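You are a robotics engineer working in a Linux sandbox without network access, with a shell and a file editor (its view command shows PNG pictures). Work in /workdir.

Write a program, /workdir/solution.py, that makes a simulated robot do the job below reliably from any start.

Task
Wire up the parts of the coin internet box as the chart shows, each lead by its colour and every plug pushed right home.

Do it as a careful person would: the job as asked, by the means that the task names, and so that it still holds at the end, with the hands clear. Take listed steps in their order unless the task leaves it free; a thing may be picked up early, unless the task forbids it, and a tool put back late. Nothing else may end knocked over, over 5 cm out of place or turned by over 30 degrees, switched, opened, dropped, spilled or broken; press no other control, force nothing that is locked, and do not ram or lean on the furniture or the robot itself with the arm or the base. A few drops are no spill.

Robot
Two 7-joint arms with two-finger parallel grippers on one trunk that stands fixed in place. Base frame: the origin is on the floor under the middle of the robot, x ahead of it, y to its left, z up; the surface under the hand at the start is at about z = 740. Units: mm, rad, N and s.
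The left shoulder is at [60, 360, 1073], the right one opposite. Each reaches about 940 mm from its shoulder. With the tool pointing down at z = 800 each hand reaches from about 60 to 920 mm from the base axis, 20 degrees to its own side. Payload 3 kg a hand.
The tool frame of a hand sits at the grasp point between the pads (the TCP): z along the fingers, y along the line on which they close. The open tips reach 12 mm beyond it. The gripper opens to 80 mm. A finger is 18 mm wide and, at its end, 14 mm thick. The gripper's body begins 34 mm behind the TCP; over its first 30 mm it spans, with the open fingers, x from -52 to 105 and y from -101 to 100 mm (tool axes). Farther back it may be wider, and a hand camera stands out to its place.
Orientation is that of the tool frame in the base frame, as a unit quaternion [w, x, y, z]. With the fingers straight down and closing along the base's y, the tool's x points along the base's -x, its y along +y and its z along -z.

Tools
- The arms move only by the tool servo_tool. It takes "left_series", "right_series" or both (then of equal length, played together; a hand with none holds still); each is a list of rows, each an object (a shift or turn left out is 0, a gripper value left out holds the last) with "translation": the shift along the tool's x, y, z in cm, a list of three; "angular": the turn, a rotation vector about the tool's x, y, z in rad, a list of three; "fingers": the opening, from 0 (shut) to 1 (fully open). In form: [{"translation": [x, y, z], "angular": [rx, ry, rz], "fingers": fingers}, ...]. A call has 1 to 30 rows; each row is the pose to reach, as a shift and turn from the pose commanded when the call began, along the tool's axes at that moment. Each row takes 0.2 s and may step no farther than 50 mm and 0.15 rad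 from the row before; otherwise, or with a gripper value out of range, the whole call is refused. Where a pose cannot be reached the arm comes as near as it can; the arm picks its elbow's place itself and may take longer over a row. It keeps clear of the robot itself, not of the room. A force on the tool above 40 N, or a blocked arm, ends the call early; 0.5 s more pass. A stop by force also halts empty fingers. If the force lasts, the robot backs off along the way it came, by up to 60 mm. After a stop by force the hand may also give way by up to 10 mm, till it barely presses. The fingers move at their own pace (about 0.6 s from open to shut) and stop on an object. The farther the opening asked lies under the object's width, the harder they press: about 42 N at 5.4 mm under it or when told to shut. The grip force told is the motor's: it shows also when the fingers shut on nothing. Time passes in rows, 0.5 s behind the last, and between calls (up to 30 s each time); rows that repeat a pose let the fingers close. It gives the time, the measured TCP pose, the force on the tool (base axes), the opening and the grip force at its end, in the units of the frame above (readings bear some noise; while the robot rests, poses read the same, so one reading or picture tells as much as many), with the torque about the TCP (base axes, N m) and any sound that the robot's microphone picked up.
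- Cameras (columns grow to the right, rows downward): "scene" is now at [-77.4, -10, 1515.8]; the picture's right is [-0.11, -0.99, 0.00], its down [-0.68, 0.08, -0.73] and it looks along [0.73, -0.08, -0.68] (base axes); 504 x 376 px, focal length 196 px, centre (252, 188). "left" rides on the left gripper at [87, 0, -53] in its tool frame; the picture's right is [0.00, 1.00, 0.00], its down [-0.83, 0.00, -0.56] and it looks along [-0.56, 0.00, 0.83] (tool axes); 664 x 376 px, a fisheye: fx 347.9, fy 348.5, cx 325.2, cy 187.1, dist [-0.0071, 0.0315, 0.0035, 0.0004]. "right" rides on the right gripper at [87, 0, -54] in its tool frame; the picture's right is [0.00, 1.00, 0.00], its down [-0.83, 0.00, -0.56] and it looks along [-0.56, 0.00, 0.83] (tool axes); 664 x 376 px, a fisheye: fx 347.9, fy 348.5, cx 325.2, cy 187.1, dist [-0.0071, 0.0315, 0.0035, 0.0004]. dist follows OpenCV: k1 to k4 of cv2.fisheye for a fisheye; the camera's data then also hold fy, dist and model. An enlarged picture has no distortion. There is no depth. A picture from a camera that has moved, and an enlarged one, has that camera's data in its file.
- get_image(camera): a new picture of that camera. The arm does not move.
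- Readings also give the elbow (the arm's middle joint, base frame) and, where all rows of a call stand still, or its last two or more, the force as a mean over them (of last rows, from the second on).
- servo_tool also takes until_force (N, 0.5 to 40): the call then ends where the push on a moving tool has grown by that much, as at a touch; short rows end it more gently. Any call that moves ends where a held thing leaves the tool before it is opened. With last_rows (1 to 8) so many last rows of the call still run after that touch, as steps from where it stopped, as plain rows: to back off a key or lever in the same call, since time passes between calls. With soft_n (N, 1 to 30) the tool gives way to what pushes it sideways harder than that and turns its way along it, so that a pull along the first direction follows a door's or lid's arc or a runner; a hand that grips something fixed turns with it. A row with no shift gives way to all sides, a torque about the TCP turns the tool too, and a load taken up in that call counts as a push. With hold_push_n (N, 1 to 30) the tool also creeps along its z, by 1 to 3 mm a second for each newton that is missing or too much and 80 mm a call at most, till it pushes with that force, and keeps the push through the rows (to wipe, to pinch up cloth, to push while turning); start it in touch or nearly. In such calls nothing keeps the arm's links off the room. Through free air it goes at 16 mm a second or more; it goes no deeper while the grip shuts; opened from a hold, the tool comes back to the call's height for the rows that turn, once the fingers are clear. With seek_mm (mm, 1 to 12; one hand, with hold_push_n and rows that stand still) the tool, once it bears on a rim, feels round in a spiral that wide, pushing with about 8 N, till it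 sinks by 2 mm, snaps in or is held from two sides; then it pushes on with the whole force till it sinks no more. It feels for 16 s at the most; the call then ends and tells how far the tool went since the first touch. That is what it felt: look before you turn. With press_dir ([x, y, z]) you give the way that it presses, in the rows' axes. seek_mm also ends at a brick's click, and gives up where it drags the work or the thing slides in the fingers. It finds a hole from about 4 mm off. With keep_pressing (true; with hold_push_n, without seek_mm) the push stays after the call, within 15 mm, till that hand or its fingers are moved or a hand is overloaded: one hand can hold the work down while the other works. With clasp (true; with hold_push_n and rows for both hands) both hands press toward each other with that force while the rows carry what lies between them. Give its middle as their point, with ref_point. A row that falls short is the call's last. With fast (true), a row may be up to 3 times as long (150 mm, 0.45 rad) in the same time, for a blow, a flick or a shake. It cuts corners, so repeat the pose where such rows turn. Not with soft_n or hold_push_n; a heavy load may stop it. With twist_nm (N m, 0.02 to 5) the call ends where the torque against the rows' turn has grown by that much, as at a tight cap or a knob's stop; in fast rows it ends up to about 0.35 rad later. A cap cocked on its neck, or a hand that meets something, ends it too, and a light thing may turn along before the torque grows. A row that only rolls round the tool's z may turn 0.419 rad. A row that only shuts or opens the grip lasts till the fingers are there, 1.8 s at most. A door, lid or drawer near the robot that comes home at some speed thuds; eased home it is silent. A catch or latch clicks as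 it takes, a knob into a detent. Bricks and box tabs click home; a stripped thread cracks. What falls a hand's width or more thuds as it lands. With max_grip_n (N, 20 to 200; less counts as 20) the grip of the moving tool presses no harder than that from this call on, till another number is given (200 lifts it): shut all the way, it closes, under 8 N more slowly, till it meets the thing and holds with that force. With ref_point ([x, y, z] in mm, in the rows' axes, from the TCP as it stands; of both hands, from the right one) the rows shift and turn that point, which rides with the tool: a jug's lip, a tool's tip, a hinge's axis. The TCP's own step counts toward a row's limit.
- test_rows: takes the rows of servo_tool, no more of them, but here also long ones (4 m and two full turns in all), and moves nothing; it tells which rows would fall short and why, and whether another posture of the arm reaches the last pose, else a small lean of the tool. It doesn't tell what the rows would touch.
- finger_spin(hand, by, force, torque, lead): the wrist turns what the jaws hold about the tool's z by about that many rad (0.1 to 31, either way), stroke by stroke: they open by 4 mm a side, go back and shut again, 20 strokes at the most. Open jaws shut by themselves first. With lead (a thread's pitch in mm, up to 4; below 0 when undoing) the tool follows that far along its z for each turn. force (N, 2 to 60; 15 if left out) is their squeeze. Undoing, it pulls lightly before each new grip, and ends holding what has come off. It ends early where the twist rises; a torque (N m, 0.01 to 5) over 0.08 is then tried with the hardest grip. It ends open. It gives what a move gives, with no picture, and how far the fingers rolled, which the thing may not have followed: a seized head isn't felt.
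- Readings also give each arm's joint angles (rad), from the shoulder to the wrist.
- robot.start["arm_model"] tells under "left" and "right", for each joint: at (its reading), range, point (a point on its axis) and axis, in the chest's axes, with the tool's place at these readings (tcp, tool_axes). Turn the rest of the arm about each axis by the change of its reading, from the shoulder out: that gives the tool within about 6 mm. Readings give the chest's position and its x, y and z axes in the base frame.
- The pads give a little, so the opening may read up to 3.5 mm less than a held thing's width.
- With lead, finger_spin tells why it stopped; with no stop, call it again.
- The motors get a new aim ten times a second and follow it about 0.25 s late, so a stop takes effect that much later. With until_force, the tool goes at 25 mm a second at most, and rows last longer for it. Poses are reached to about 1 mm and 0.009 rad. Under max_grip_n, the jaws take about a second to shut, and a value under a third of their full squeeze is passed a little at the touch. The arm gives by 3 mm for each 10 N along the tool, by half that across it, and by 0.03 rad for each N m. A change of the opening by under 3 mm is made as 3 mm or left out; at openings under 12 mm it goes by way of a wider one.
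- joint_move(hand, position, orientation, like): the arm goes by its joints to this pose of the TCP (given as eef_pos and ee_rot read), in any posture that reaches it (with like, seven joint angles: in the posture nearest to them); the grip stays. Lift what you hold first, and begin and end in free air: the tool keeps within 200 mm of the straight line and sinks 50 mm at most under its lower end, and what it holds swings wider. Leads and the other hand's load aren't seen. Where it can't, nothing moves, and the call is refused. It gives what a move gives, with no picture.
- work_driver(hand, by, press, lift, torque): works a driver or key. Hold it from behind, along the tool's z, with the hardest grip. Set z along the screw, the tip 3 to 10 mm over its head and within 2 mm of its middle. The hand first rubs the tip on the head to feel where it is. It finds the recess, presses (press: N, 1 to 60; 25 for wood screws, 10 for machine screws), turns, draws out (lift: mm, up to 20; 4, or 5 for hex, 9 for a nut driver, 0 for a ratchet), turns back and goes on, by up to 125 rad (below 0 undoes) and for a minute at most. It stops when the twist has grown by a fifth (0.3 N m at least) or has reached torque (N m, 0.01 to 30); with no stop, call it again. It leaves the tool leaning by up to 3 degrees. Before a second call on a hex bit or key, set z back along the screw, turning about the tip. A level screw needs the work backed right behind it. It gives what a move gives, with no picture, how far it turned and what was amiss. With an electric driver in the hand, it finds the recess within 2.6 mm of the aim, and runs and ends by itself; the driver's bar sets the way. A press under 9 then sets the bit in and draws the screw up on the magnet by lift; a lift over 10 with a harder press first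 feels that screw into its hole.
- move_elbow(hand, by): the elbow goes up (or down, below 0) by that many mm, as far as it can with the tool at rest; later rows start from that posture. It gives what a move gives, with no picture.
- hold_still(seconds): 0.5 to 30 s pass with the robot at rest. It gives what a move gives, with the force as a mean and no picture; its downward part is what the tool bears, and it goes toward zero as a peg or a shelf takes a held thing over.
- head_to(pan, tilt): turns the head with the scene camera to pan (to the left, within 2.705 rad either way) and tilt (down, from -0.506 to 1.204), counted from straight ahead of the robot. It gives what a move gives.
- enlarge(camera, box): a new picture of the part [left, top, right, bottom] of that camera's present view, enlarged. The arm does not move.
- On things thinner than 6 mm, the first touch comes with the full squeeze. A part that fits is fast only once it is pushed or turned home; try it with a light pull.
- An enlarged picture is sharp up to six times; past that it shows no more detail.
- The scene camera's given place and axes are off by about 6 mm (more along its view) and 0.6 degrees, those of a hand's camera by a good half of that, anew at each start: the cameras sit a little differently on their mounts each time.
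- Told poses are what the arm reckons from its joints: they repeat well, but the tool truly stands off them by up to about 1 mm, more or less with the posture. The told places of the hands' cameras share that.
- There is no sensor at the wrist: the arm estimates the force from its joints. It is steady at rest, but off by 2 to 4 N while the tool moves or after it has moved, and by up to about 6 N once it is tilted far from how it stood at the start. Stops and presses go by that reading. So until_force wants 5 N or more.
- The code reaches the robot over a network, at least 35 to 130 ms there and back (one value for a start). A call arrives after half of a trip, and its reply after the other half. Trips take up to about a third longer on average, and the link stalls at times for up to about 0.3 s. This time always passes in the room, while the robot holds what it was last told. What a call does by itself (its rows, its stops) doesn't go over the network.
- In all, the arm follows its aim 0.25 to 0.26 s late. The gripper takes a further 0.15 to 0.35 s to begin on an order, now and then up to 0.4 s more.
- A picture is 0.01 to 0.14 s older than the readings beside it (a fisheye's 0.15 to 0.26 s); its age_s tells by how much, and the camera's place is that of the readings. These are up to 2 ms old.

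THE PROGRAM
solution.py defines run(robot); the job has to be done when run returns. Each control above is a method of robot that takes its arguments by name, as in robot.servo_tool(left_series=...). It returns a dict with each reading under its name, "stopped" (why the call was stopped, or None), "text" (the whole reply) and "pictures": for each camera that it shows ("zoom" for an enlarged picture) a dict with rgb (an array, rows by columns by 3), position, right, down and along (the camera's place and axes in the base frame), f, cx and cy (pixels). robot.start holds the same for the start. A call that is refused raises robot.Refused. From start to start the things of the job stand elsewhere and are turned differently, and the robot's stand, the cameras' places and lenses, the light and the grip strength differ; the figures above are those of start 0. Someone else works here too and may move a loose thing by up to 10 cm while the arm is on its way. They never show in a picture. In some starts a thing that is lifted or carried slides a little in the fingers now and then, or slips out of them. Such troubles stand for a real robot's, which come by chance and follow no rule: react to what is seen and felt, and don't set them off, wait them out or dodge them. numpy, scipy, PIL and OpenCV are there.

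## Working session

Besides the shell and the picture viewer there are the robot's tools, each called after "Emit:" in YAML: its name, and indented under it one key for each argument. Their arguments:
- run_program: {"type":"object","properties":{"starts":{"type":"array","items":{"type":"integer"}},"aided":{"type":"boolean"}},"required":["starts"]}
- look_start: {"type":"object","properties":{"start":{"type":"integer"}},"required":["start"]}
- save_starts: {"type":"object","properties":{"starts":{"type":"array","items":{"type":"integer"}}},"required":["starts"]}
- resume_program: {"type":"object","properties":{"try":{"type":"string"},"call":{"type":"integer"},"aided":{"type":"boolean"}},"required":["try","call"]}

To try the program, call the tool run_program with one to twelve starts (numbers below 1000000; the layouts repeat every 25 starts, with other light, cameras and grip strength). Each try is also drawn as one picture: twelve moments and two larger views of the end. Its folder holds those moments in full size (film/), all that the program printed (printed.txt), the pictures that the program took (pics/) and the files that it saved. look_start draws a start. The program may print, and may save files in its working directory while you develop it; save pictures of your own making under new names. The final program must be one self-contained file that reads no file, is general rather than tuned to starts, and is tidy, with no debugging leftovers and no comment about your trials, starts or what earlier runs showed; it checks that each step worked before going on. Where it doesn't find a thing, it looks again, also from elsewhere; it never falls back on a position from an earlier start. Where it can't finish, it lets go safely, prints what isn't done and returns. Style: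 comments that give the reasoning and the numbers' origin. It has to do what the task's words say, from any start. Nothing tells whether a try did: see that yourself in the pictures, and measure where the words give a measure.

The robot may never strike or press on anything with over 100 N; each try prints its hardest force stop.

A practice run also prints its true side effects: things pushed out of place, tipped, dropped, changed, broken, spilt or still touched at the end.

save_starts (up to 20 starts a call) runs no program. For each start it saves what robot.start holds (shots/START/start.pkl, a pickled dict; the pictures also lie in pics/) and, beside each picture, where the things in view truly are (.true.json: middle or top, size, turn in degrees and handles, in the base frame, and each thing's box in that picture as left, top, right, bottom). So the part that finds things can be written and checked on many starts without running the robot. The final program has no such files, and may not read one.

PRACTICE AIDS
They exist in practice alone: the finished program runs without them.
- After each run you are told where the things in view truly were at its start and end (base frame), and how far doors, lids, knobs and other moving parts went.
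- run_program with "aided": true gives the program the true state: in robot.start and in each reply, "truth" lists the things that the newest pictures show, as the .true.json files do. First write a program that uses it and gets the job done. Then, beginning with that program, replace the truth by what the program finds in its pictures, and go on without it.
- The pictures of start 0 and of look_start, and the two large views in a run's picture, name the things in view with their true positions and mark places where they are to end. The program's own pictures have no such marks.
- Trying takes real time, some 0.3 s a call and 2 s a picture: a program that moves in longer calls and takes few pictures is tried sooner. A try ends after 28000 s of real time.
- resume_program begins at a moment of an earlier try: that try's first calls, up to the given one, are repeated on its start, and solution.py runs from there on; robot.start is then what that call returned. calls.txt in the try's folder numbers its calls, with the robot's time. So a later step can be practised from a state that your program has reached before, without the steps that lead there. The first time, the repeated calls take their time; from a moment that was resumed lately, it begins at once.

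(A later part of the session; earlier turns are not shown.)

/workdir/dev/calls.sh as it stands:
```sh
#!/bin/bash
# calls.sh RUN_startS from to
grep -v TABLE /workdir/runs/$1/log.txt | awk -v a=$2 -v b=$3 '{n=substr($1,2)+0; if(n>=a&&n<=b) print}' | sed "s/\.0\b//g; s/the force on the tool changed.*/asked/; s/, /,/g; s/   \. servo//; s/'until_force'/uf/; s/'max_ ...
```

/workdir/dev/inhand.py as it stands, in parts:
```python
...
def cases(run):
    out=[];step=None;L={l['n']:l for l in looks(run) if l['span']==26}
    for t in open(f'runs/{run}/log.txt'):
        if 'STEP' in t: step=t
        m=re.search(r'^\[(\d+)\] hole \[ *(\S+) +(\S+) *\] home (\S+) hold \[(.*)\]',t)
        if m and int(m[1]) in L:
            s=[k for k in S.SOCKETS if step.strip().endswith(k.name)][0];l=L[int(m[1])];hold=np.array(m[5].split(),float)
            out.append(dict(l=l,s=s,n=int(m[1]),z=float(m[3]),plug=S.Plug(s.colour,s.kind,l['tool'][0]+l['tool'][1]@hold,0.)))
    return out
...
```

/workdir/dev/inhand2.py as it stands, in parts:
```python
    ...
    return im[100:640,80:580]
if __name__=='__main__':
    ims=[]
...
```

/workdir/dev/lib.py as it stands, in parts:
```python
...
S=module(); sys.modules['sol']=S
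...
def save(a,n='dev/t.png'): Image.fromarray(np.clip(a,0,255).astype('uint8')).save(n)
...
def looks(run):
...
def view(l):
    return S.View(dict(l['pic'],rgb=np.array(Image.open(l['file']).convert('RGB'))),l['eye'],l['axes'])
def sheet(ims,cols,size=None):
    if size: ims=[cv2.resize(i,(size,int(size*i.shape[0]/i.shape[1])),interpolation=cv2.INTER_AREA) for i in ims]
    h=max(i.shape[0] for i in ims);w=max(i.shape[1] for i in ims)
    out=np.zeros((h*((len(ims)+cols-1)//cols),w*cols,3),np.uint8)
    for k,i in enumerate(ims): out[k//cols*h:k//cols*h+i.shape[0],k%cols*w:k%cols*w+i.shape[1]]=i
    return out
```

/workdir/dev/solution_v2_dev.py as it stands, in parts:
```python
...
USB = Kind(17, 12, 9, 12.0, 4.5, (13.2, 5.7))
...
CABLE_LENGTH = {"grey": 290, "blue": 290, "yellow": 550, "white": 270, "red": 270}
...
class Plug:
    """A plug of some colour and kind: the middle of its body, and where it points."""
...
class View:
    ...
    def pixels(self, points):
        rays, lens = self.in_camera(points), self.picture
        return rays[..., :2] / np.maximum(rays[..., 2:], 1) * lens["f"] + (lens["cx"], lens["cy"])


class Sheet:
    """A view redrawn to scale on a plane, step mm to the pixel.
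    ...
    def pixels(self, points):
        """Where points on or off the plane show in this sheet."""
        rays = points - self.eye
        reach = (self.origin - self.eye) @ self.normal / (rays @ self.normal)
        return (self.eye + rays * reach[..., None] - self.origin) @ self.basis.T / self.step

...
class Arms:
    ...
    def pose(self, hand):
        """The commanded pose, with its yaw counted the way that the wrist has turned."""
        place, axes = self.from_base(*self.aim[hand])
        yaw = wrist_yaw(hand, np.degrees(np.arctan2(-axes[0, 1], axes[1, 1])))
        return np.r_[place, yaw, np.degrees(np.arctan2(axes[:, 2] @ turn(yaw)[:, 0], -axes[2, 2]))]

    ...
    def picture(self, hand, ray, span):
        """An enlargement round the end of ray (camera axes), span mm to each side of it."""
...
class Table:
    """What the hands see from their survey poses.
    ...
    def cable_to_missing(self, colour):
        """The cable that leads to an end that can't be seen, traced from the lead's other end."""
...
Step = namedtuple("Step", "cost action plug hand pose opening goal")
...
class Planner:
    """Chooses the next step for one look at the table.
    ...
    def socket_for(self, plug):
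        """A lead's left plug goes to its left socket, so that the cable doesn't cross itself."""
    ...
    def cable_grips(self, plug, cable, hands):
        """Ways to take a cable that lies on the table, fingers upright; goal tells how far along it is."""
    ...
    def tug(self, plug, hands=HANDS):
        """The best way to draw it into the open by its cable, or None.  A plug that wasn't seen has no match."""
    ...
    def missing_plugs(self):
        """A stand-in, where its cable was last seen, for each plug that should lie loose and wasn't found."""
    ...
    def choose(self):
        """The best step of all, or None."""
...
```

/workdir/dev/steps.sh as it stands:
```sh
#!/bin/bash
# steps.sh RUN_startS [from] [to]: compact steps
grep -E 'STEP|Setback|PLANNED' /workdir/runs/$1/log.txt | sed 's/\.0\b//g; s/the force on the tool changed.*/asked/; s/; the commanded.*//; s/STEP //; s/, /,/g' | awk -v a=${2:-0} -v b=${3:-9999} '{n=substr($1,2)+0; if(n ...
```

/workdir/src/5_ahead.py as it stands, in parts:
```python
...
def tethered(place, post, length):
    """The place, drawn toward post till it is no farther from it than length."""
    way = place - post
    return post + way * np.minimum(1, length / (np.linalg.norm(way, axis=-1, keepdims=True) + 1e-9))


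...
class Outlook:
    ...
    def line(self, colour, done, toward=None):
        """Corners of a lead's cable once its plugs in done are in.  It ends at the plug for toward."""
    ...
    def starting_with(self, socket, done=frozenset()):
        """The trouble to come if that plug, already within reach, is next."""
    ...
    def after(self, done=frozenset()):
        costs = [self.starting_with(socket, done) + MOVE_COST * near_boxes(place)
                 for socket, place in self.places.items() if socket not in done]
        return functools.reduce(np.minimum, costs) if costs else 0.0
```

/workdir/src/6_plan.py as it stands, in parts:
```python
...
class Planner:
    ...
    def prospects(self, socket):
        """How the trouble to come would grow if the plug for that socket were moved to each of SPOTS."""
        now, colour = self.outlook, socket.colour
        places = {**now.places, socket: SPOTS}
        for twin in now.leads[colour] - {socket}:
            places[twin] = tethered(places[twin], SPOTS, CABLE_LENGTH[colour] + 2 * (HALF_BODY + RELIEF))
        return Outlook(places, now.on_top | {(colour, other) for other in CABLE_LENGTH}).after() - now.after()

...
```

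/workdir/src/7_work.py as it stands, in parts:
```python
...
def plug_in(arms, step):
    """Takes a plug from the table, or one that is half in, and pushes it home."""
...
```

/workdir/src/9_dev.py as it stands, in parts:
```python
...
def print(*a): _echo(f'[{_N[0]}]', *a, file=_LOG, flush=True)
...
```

View /workdir/dev/t.png

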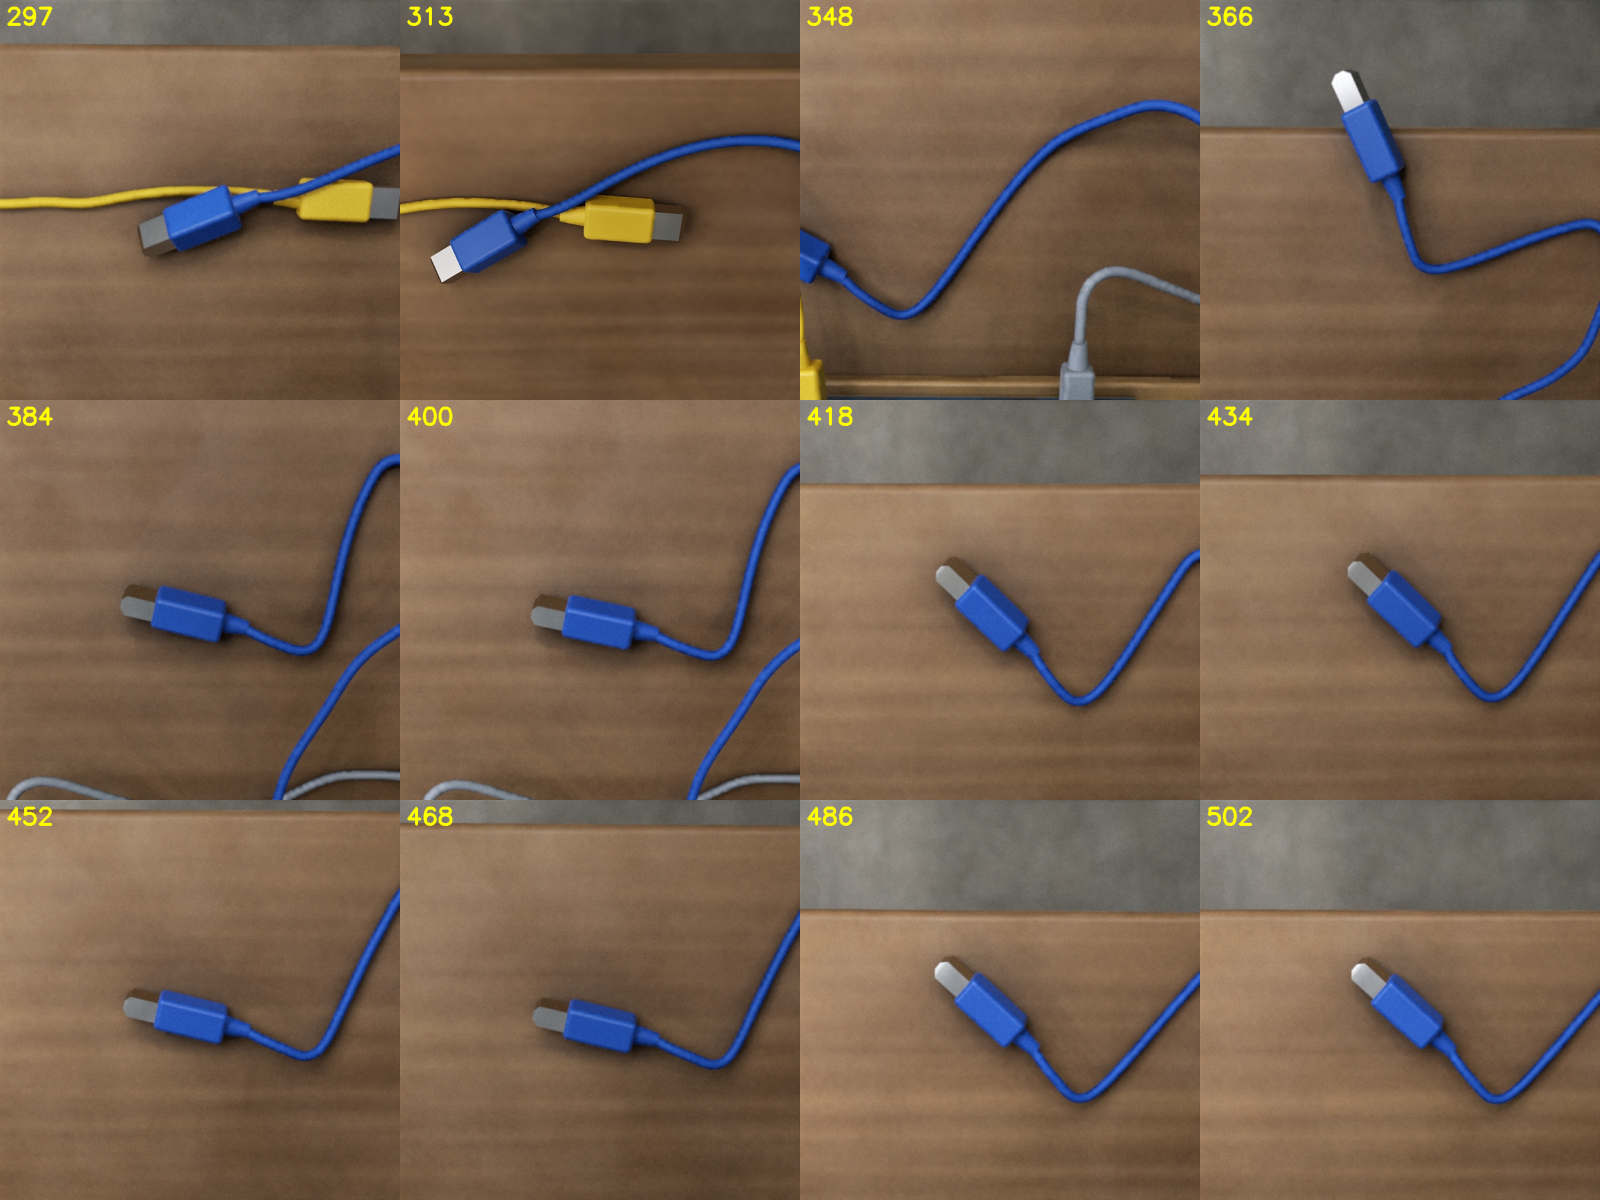

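```bash
cd /workdir
cat > dev/replay.py <<'EOF'
from lib import *
class Fake(S.Arms):
    def __init__(s,L,n):
        Q=[l for l in L if l['span']==185 and l['n']<=n];k=max(i for i,l in enumerate(Q) if l['eye'][2]>430);s.Q=Q[k-3:]
        l=s.Q[0];s.origin,s.yaw,s.fixtures=l['origin'],l['yaw'],S.FIXTURES
        s.seated={k for k in S.SOCKETS if k.name in l['seated']};s.tried=set(s.seated);s.latches=S.Counter({k:1 for k in s.seated});s.k=0;s.near=[l for l in L if l['span']==75 and l['n']>s.Q[-1]['n']][:1]
    def move(s,*a,**k): pass
    def look(s,hand,target,span):
        if span==75: return view(s.near[0])
        l=s.Q[s.k%len(s.Q)];s.k+=1;return view(l)
def history(run,n):
    H=[]
    for t in open(f'runs/{run}/log.txt'):
        m=re.match(r'\[(\d+)\] (?:STEP|PLANNED) (plug in|\w+) (\w+) (\w+) (\[.*?\]) (\S+) pose (\[.*?\]) o (\d+)',t)
        if m and int(m[1])<n: H.append(S.Step(0,m[2],S.Plug(m[3],None,[*eval(m[5]),6],float(m[6])),m[4],np.array(eval(m[7])),float(m[8]),None))
    return H
_L={}
def load(run,n):
    run=run.replace('s','_start') if 'start' not in run else run
    L=_L.setdefault(run,None) or looks(run);_L[run]=L;a=Fake(L,n);T=S.Table(a,-220.);return T,S.Planner(T,history(run,a.Q[0]['n']))
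def show(k): return 'NONE' if not k else f"{k.action} {k.plug.colour} {k.hand} {k.plug.place[:2].round().astype(int).tolist()} c{k.cost:.1f} {k.pose.round().astype(int).tolist()} o{k.opening:.0f} {k.goal.name if isinstance(k.goal,S.Socket) else k.goal.round().astype(int).tolist()}"
def plugs(T): return ' '.join(f"{p.colour[0]}{'U'*(p.kind==S.USB)}({p.place[0]:.0f},{p.place[1]:.0f}|{p.heading:.0f}|{p.match:.1f}{'|c%.2f'%p.covered if p.covered>.02 else ''})" for p in sorted(T.plugs,key=lambda p:(p.colour,p.place[1])))
if __name__=='__main__':
    for a in sys.argv[1:]:
        if a=='-v': continue
        r,n=a.split(':');T,P=load(r,int(n));t0=time.time();st=P.choose()
        print(a,show(st),f'{time.time()-t0:.0f}s out {float(P.outlook.after()):.1f}')
        if '-v' in sys.argv:
            print('   ',plugs(T))
            for p in T.plugs:
                s=P.socket_for(p);print('     ',p.colour,s.name,'trouble %.1f'%(P.outlook.starting_with(s)-P.outlook.after()),'gain %.1f'%P.prospects(s).min(),show(P.plug_in(p)))
EOF
python3 dev/replay.py -v 017s108:44 017s108:253 017s122:313; python3 - <<'EOF'
import sys; sys.path.insert(0,'dev')
from replay import *
T,P=load('017s108',67)
for p in P.missing_plugs():
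    c=T.cable_to_missing(p.colour);print(p.colour,p.place,len(c),c[::6].round().tolist(),show(P.tug(p)),len(list(P.cable_grips(p,c[::-1],S.HANDS))))
print(plugs(T))
EOF
dev/steps.sh 015_start24 | grep -i -B1 -A1 tug | head
```

```text
017s108:44 plug in yellow right [-188, 173] c0.0 [-188, 169, 17, 88, 25] o31 TIMER NET 4s out 10.6
    b(-144,-0|-93|1.2) b(-122,330|88|1.2) g(-49,18|-88|1.0) r(-24,-438|-88|1.0) r(-42,-130|94|1.0) wU(-186,-641|-74|1.0) w(-142,-343|67|1.0) y(-193,-421|-90|1.1) y(-188,173|88|1.2)
      blue ANTENNA LAN trouble 0.0 gain 0.0 plug in blue left [-122, 330] c1.0 [-123, 320, 18, 88, 31] o31 ANTENNA LAN
      blue TIMER ANT trouble 14.6 gain 0.0 plug in blue left [-144, 0] c0.0 [-143, 4, 17, -93, 25] o31 TIMER ANT
      yellow TIMER NET trouble 0.0 gain 0.0 plug in yellow right [-188, 173] c0.0 [-188, 169, 17, 88, 25] o31 TIMER NET
      yellow MODEM LAN trouble 20.9 gain 0.0 plug in yellow right [-193, -421] c1.8 [-193, -417, 19, -90, 25] o31 MODEM LAN
      grey TIMER COIN trouble -3.5 gain -3.5 NONE
      white TIMER 5V trouble 7.0 gain 0.0 plug in white right [-142, -343] c0.0 [-144, -347, 17, 67, 25] o28 TIMER 5V
      white POWER UNIT 5V trouble 3.0 gain 0.0 plug in white right [-186, -641] c0.0 [-187, -637, 17, -74, 25] o33 POWER UNIT 5V
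      red POWER UNIT 12V trouble -3.5 gain -4.9 NONE
      red MODEM 12V trouble 5.4 gain -4.6 NONE
017s108:253 fetch blue left [-161, 19] c0.2 [-161, 19, 23, 26, 25] o64 [-136, 24, 23, 26, 25] 2s out 6.0
    b(-161,19|-64|1.2) g(-49,17|-88|1.0)
      blue TIMER ANT trouble 11.5 gain 0.0 plug in blue left [-161, 19] c0.0 [-163, 23, 17, -64, 25] o31 TIMER ANT
      grey TIMER COIN trouble -3.5 gain -6.0 NONE
017s122:313 plug in yellow right [-164, 93] c1.8 [-165, 86, 20, 85, 28] o31 TIMER NET 0s out 0.0
    b(-155,40|-59|1.1) y(-164,93|85|1.1)
      blue TIMER ANT trouble 5.4 gain 0.0 plug in blue left [-155, 40] c1.7 [-156, 44, 19, -71, 25] o37 TIMER ANT
      yellow TIMER NET trouble 0.0 gain 0.0 plug in yellow right [-164, 93] c1.8 [-165, 86, 20, 85, 28] o31 TIMER NET
yellow [-218.38635231  -24.48428009    6.        ] 32 [[-34.0, -43.0], [-70.0, -37.0], [-105.0, -34.0], [-141.0, -34.0], [-177.0, -32.0], [-213.0, -27.0]] NONE 224
b(-144,-0|-94|1.2) b(-122,330|87|1.2) g(-49,18|-88|1.0) r(-24,-439|-88|1.0) r(-42,-130|93|1.0) wU(-187,-644|-78|1.0) w(-142,-344|67|1.0)
[78] fetch grey left [-41,63] -96 pose [-41,63,23,-6,25] o 64 c 0.7 [-120,63,23,22,25]
[96] tug blue left [-220,21] 0 pose [-188,71,13,-90,0] o 24 c 3 [-120,251,16,-88,0]
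[114] plug in blue left [-90,452] 116 pose [-86,443,18,104,31] o 37 c 1.9 ANTENNA LAN
--
[321] plug in yellow right [-146,-408] -73 pose [-147,-404,17,-73,25] o 31 c 0 MODEM LAN
[344] tug blue left [-170,-78] -121 pose [-138,-8,13,-92,0] o 24 c 1.5 [-160,82,16,-89,0]
[362] plug in blue left [-175,17] -64 pose [-177,21,17,-64,25] o 31 c 0 TIMER ANT
[387] tug red right [-130,-121] 88 pose [-119,-233,13,97,0] o 24 c 2.4 [-110,-353,16,96,0]
[405] plug in red right [-134,-214] 77 pose [-135,-218,19,77,25] o 28 c 1.9 POWER UNIT 12V
```

```bash
cd /workdir; cat > dev/t_twin.py <<'EOF'
from lib import *
def events(run):
    ev=[];tab=None;step=None;bad=False
    for t in open(f'runs/{run}/log.txt'):
        if 'TABLE' in t:
            new=[(m[0],np.array([float(m[1]),float(m[2])]),float(m[3])) for m in re.findall(r'([a-z])U?\((-?\d+),(-?\d+)\|(-?\d+)\|',t)]
            if step: ev.append((step,tab,new,bad))
            tab=new;step=None;bad=False
        m=re.match(r'\[(\d+)\] STEP (plug in|\w+) (\w+) (\w+) (\[.*?\]) (\S+) pose (\[.*?\]) o \d+ c \S+ (.*)',t)
        if m: step=dict(run=run,n=int(m[1]),act=m[2],col=m[3],place=np.array(eval(m[5])),head=float(m[6]),goal=m[8].strip())
        if 'Setback' in t: bad=True
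    return ev
def allev(): return [e for d in sorted(glob.glob('runs/01[5-9]_start*')+glob.glob('runs/02*_start*')) for e in events(d[5:])]
if __name__=='__main__':
  R=[]
  for st,a,b,bad in allev():
    if st['act']!='plug in' or bad: continue
    A=[p for p in a if p[0]==st['col'][0]]
    if len(A)!=2: continue
    tw=max(A,key=lambda p:np.linalg.norm(p[1]-st['place']));B=[p for p in b if p[0]==st['col'][0]]
    s=[k for k in S.SOCKETS if k.name==st['goal']][0];knee=np.array([-125,s.y]);L=S.CABLE_LENGTH[st['col']]-63
    slack=L-np.linalg.norm(tw[1]-knee);pred=S.tethered(tw[1],knee,L)
    R.append((slack,st['run'][1:3]+'/'+st['run'][9:],st['col'][0],s.y,st['place'].astype(int).tolist(),tw[1].astype(int).tolist(),(B[0][1]-pred).round().astype(int).tolist() if B else None))
  R.sort(key=lambda r:r[0])
  for lo,hi in ((-999,-150),(-150,-60),(-60,0),(0,40)):
    E=np.array([r[-1] for r in R if lo<=r[0]<hi and r[-1]]);print(lo,hi,len(E),sum(1 for r in R if lo<=r[0]<hi and not r[-1]),'dx',np.percentile(E[:,0],[0,10,50,90,100]).round(),'|dy|',np.percentile(abs(E[:,1]),[50,90,100]).round())
  for r in R:
    if r[0]>=40 or not r[-1]: print(round(r[0]),*r[1:])
EOF
python3 dev/t_twin.py
```

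```text
-999 -150 2 0 dx [-23. -20. -10.   1.   4.] |dy| [30. 40. 42.]
-150 -60 8 0 dx [-33. -27. -13.  -5.  -3.] |dy| [33. 46. 49.]
-60 0 28 0 dx [-17. -10.  -2.   1.   8.] |dy| [21. 29. 53.]
0 40 17 0 dx [-14.  -8.   0.   7.  14.] |dy| [11. 30. 40.]
44 16/107 r -355 [-118, -501] [-136, -192] [0, 30]
44 16/110 y -26 [-180, 129] [-196, -463] [3, -44]
45 17/108 w -182 [-185, -641] [-142, -343] [-17, 36]
46 17/108 b 180 [-123, 329] [-143, 0] [-2, -28]
46 15/4 b 180 [-105, 349] [-21, 32] [-21, 4]
47 15/2 w -182 [-119, -324] [-121, -22] [8, 18]
54 15/5 b 26 [-186, -119] [-31, 171] [1, 16]
56 17/123 y -415 [-117, -569] [-142, 16] [-3, 22]
57 15/11 r -355 [-88, -511] [-136, -205] [-18, 30]
58 15/5 w -182 [-120, -346] [-87, -38] [-6, 6]
60 16/115 b 180 [-115, 344] [-120, 13] [19, -42]
60 17/119 r -355 [-119, -516] [-122, -208] [2, 3]
63 16/117 r -355 [-119, -515] [-126, -211] [-2, 0]
64 15/23 y -415 [-119, -571] [-143, 8] [-1, 18]
65 16/109 w -182 [-120, -346] [-106, -41] [-4, 12]
67 15/3 w -182 [-118, -348] [-72, -52] [0, -1]
70 16/107 y -26 [-165, 149] [-160, -442] [8, -52]
70 16/114 y -26 [-190, 154] [-193, -437] [7, -56]
70 16/107 b 180 [-112, 354] [-138, 24] [11, -68]
71 16/113 w -182 [-157, -346] [-124, -46] [-2, 0]
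71 15/3 y -26 [-160, 151] [-182, -438] [2, -74]
72 15/23 r -355 [-145, -532] [-135, -220] [1, 26]
74 17/118 r -355 [-128, -529] [-55, -242] [-3, 22]
79 15/24 w -182 [-124, -362] [-120, -54] [21, 60]
80 17/113 b 180 [-119, 365] [-106, 34] [4, -52]
80 15/2 b 180 [-112, 362] [-125, 33] [-17, -28]
80 16/113 b 180 [-120, 365] [-108, 34] [10, -64]
81 15/0 r -355 [-76, -530] [-150, -232] [18, 42]
82 17/122 b 180 [-132, 363] [-114, 35] [29, 14]
82 16/109 b 180 [-116, 363] [-132, 35] [4, -17]
83 17/121 r -355 [-120, -540] [-68, -245] [2, 44]
86 16/108 y -26 [-187, 173] [-194, -421] [9, -63]
86 17/108 y -26 [-188, 174] [-193, -421] None
88 16/114 w -182 [-150, -372] [-111, -64] [30, 50]
89 16/116 r -355 [-122, -532] [-117, -237] [13, 26]
89 15/23 w -182 [-124, -500] [-94, -296] [-10, 14]
90 15/0 y -26 [-155, 170] [-174, -420] [5, -71]
92 16/112 y -26 [-194, 172] [-175, -418] [10, -66]
99 17/113 y -415 [-110, -614] [-50, -34] [-1, 0]
99 17/117 w -182 [-90, -390] [-65, -92] [-27, 18]
102 15/4 y -26 [-189, 185] [-187, -406] [9, -66]
105 16/106 y -26 [-172, 160] [-104, -407] [0, 1]
108 16/117 w -182 [-116, -390] [-121, -83] [-5, 69]
108 17/105 y -415 [-112, -612] [-122, -36] [0, 0]
110 16/115 y -26 [-143, 188] [-111, -403] [5, -23]
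113 17/121 w -182 [-203, -375] [-179, -105] [-1, 1]
113 15/4 w -182 [-118, -397] [-107, -90] [13, 21]
115 17/121 b 26 [-122, -166] [-109, 137] [0, -1]
117 17/119 b 180 [-124, 398] [-122, 70] [-6, -66]
120 17/105 b 26 [-151, -194] [-141, 132] [-23, 90]
122 15/2 y -26 [-155, 201] [-152, -390] [14, -79]
126 15/0 w -182 [-96, -401] [-124, -101] [2, 59]
127 16/115 w -182 [-152, -402] [-131, -102] [-4, 69]
135 17/118 y -26 [-148, 216] [-158, -376] [12, -92]
141 17/122 r -355 [-119, -594] [-128, -289] [-8, 105]
145 17/123 w -182 [-144, -458] [-64, -173] [16, 55]
157 17/105 w -182 [-127, -470] [-76, -172] [-16, 3]
158 17/110 w -182 [-181, -426] [-115, -134] [25, 58]
162 17/122 w -182 [-119, -448] [-113, -139] [3, 99]
169 17/118 w -182 [-174, -462] [-91, -164] [30, 28]
173 16/110 b 26 [-180, -257] [-74, 44] [54, 70]
176 16/115 r -355 [-149, -554] [-95, -348] [1, 8]
195 15/24 b 180 [-90, 452] [-150, 160] [-22, -114]
203 17/110 b 26 [-143, -276] [-137, 47] [19, 154]
205 15/24 y -26 [-124, 284] [-156, -306] [10, -102]
330 17/121 y -26 [-178, 417] [-189, -169] [3, 8]
```

```bash
cd /workdir; python3 - <<'EOF'
import sys; sys.path.insert(0,'dev')
from lib import *
ims=[]
for r in ['017_start124','017_start118','017_start122','017_start108']:
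    L=looks(r);l=L[0];O=L[-1]['origin']-l['origin']
    sh=S.Sheet(view(l),O+np.array([-50,-50,0.]),(0,-1,0),(-1,0,0),(1900,500),2.0);im=sh.rgb.astype('uint8').copy()
    for y in range(-900,901,100):
        p=sh.pixels(O+np.array([-240,y,0.])).astype(int);cv2.line(im,tuple(p),(p[0],p[1]-8),(255,255,0),1);cv2.putText(im,str(y),(p[0]-14,p[1]+14),0,.4,(255,255,0),1)
    ims.append(im)
save(sheet(ims,2))
EOF
```

```text
(no output)
```

View /workdir/dev/t.png

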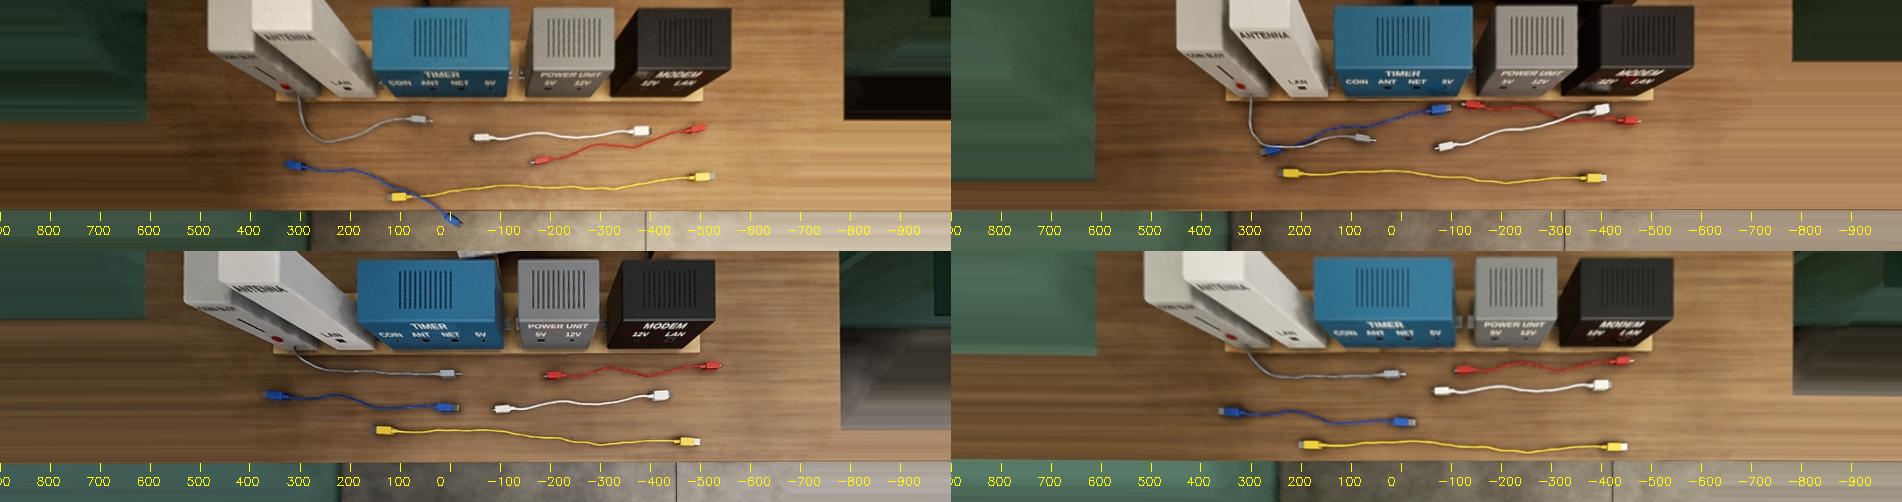

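```bash
cd /workdir; dev/calls.sh 017_start122 315 340; python3 - <<'EOF'
import sys; sys.path.insert(0,'dev')
from lib import *
L=looks('017_start122');ims=[]
for l in L:
    if 312<l['n']<340: ims.append(np.clip(view(l).picture['rgb']*1.3,0,255).astype('uint8'))
save(sheet(ims,3,400))
EOF
```

```text
[315] r 15 [-199.5,85.7,214.5] F [0.4,-3.6,0.4] o 31.6 
[316] r 6 [-163.9,85.9,33.9] F [0,-1.7,1.1] o 31.6 
[317] r 8 {uf: 7} [-163.7,85.7,19.4] F [0.4,0.1,-0.1] o 31.6 
[318] r 1 {mg: 200} [-163.5,85.6,19.6] F [1.3,-0.1,-0.7] o 14.4 
[319] r 21 {uf: 12} [-43.1,-26.2,39.8] F [1.2,-4.6,-1.7] o 14.4 
[320] hole [ 0.1 -0.5] home -21.3 hold [-0. -0. 14.9] droop 0
[321] r 2 [-42.4,-26.4,55.8] F [0.6,-1.8,-1] o 14.6 
[322] r 17 {uf: 9} [-33.7,-25.9,55.1] F [1.4,0.1,0.5] o 14.4 row 9 : F asked
[323] r 30 {uf: 18} [-31.3,-24,55.9] F [-0.8,1,-1] o 14.6 row 13 : F asked
[324] r 30 {uf: 27} [-31.5,-23.7,56.1] F [-2.5,1.5,0.8] o 14.6 row 13 : F asked
[325] r 30 {uf: 33} [-32,-24.1,54.7] F [-0.4,1.4,-2] o 14.6 row 16 : F asked
[326] r 2 [-32.4,-24.6,54.7] F [1.1,7.7,-2.3] o 14.6 
[327] r 5 {uf: 35} [-41.1,-27.9,56.7] F [1.1,0.8,-0.7] o 14.6 
[328] r 4 {uf: 12} [-41.3,-27.8,40.5] F [0.4,-0.2,-1.4] o 14.6 
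[329] hole [ 0.5 -2. ] home -21.3 hold [-0. -0. 14.9] droop 0
[330] r 1 [-41.7,-26.7,53.5] F [-0.1,-1.1,-1.6] o 14.6 
[331] r 17 {uf: 9} [-34.3,-26.5,53.6] F [1.7,-1.5,-1.4] o 14.6 row 9 : F asked
[332] r 30 {uf: 18} [-34.5,-26.3,54.1] F [1.1,-1.5,-0.8] o 14.8 row 8 : F asked
[333] r 5 {'hold_push_n': 14,'seek_mm': 5} [-27.9,-25.3,54.9] F [-0.4,-0.1,-1.9] o 14.4 row 5 : it sank and bears again,or is held
[334] r 27 {uf: 27} [-26.4,-24.8,53.4] F [0.1,-1.9,-1.1] o 14.6 row 15 : F asked
[335] r 28 {uf: 33} [-21.6,-25.4,53.3] F [-5.7,-3,1.1] o 14.4 snap row 24 : F asked
[336] r 15 {uf: 18} [-21.5,-25.3,53.3] F [-2.2,-2.3,-1.7] o 14.4 row 10 : F asked
[337] r 2 [-21.7,-25.3,53.2] F [-2.2,-1.8,-3] o 14.4 
[338] r 1 {mg: 200} [-21.9,-24.4,54.5] F [1.7,0.2,0.1] o 24.4 
[339] r 4 {uf: 12} [-36.8,-24.8,89] F [1.9,-0.5,0.3] o 24.4 
[340] r 5 {uf: 12} [-138.1,-24.7,213.7] F [0.1,-1.1,-2.4] o 79.6 
```

View /workdir/dev/t.png

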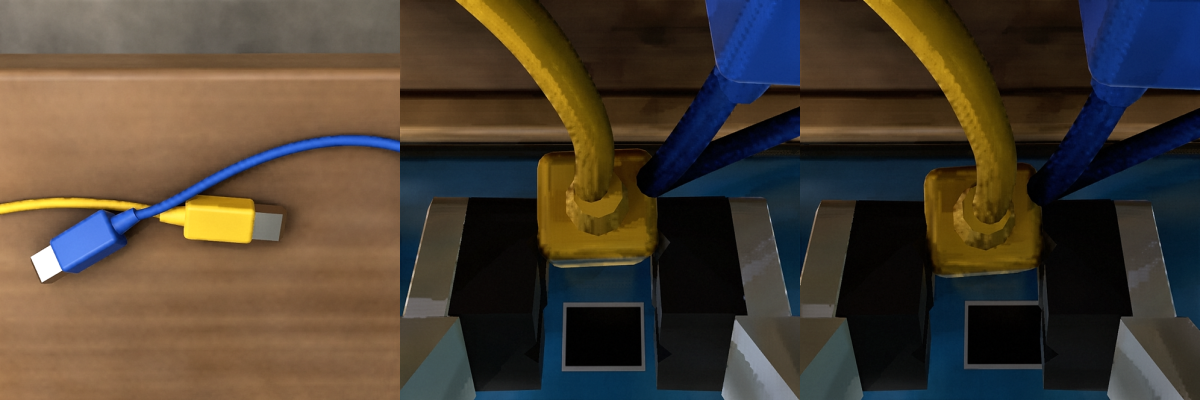

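```bash
cd /workdir; wc -l src/*.py; cat build.sh
```

```text
  194 src/1_things.py
  327 src/2_vision.py
  289 src/3_arms.py
  188 src/4_table.py
  113 src/5_ahead.py
  343 src/6_plan.py
  260 src/7_work.py
   65 src/9_dev.py
 1779 total
#!/bin/bash
# build.sh dev | final
cd /workdir
if [ "$1" = final ]; then cat src/[1-8]_*.py > solution.py; else cat src/[1-9]_*.py > solution.py; fi
python3 -c "import ast;ast.parse(open('solution.py').read())" && wc -l solution.py
```

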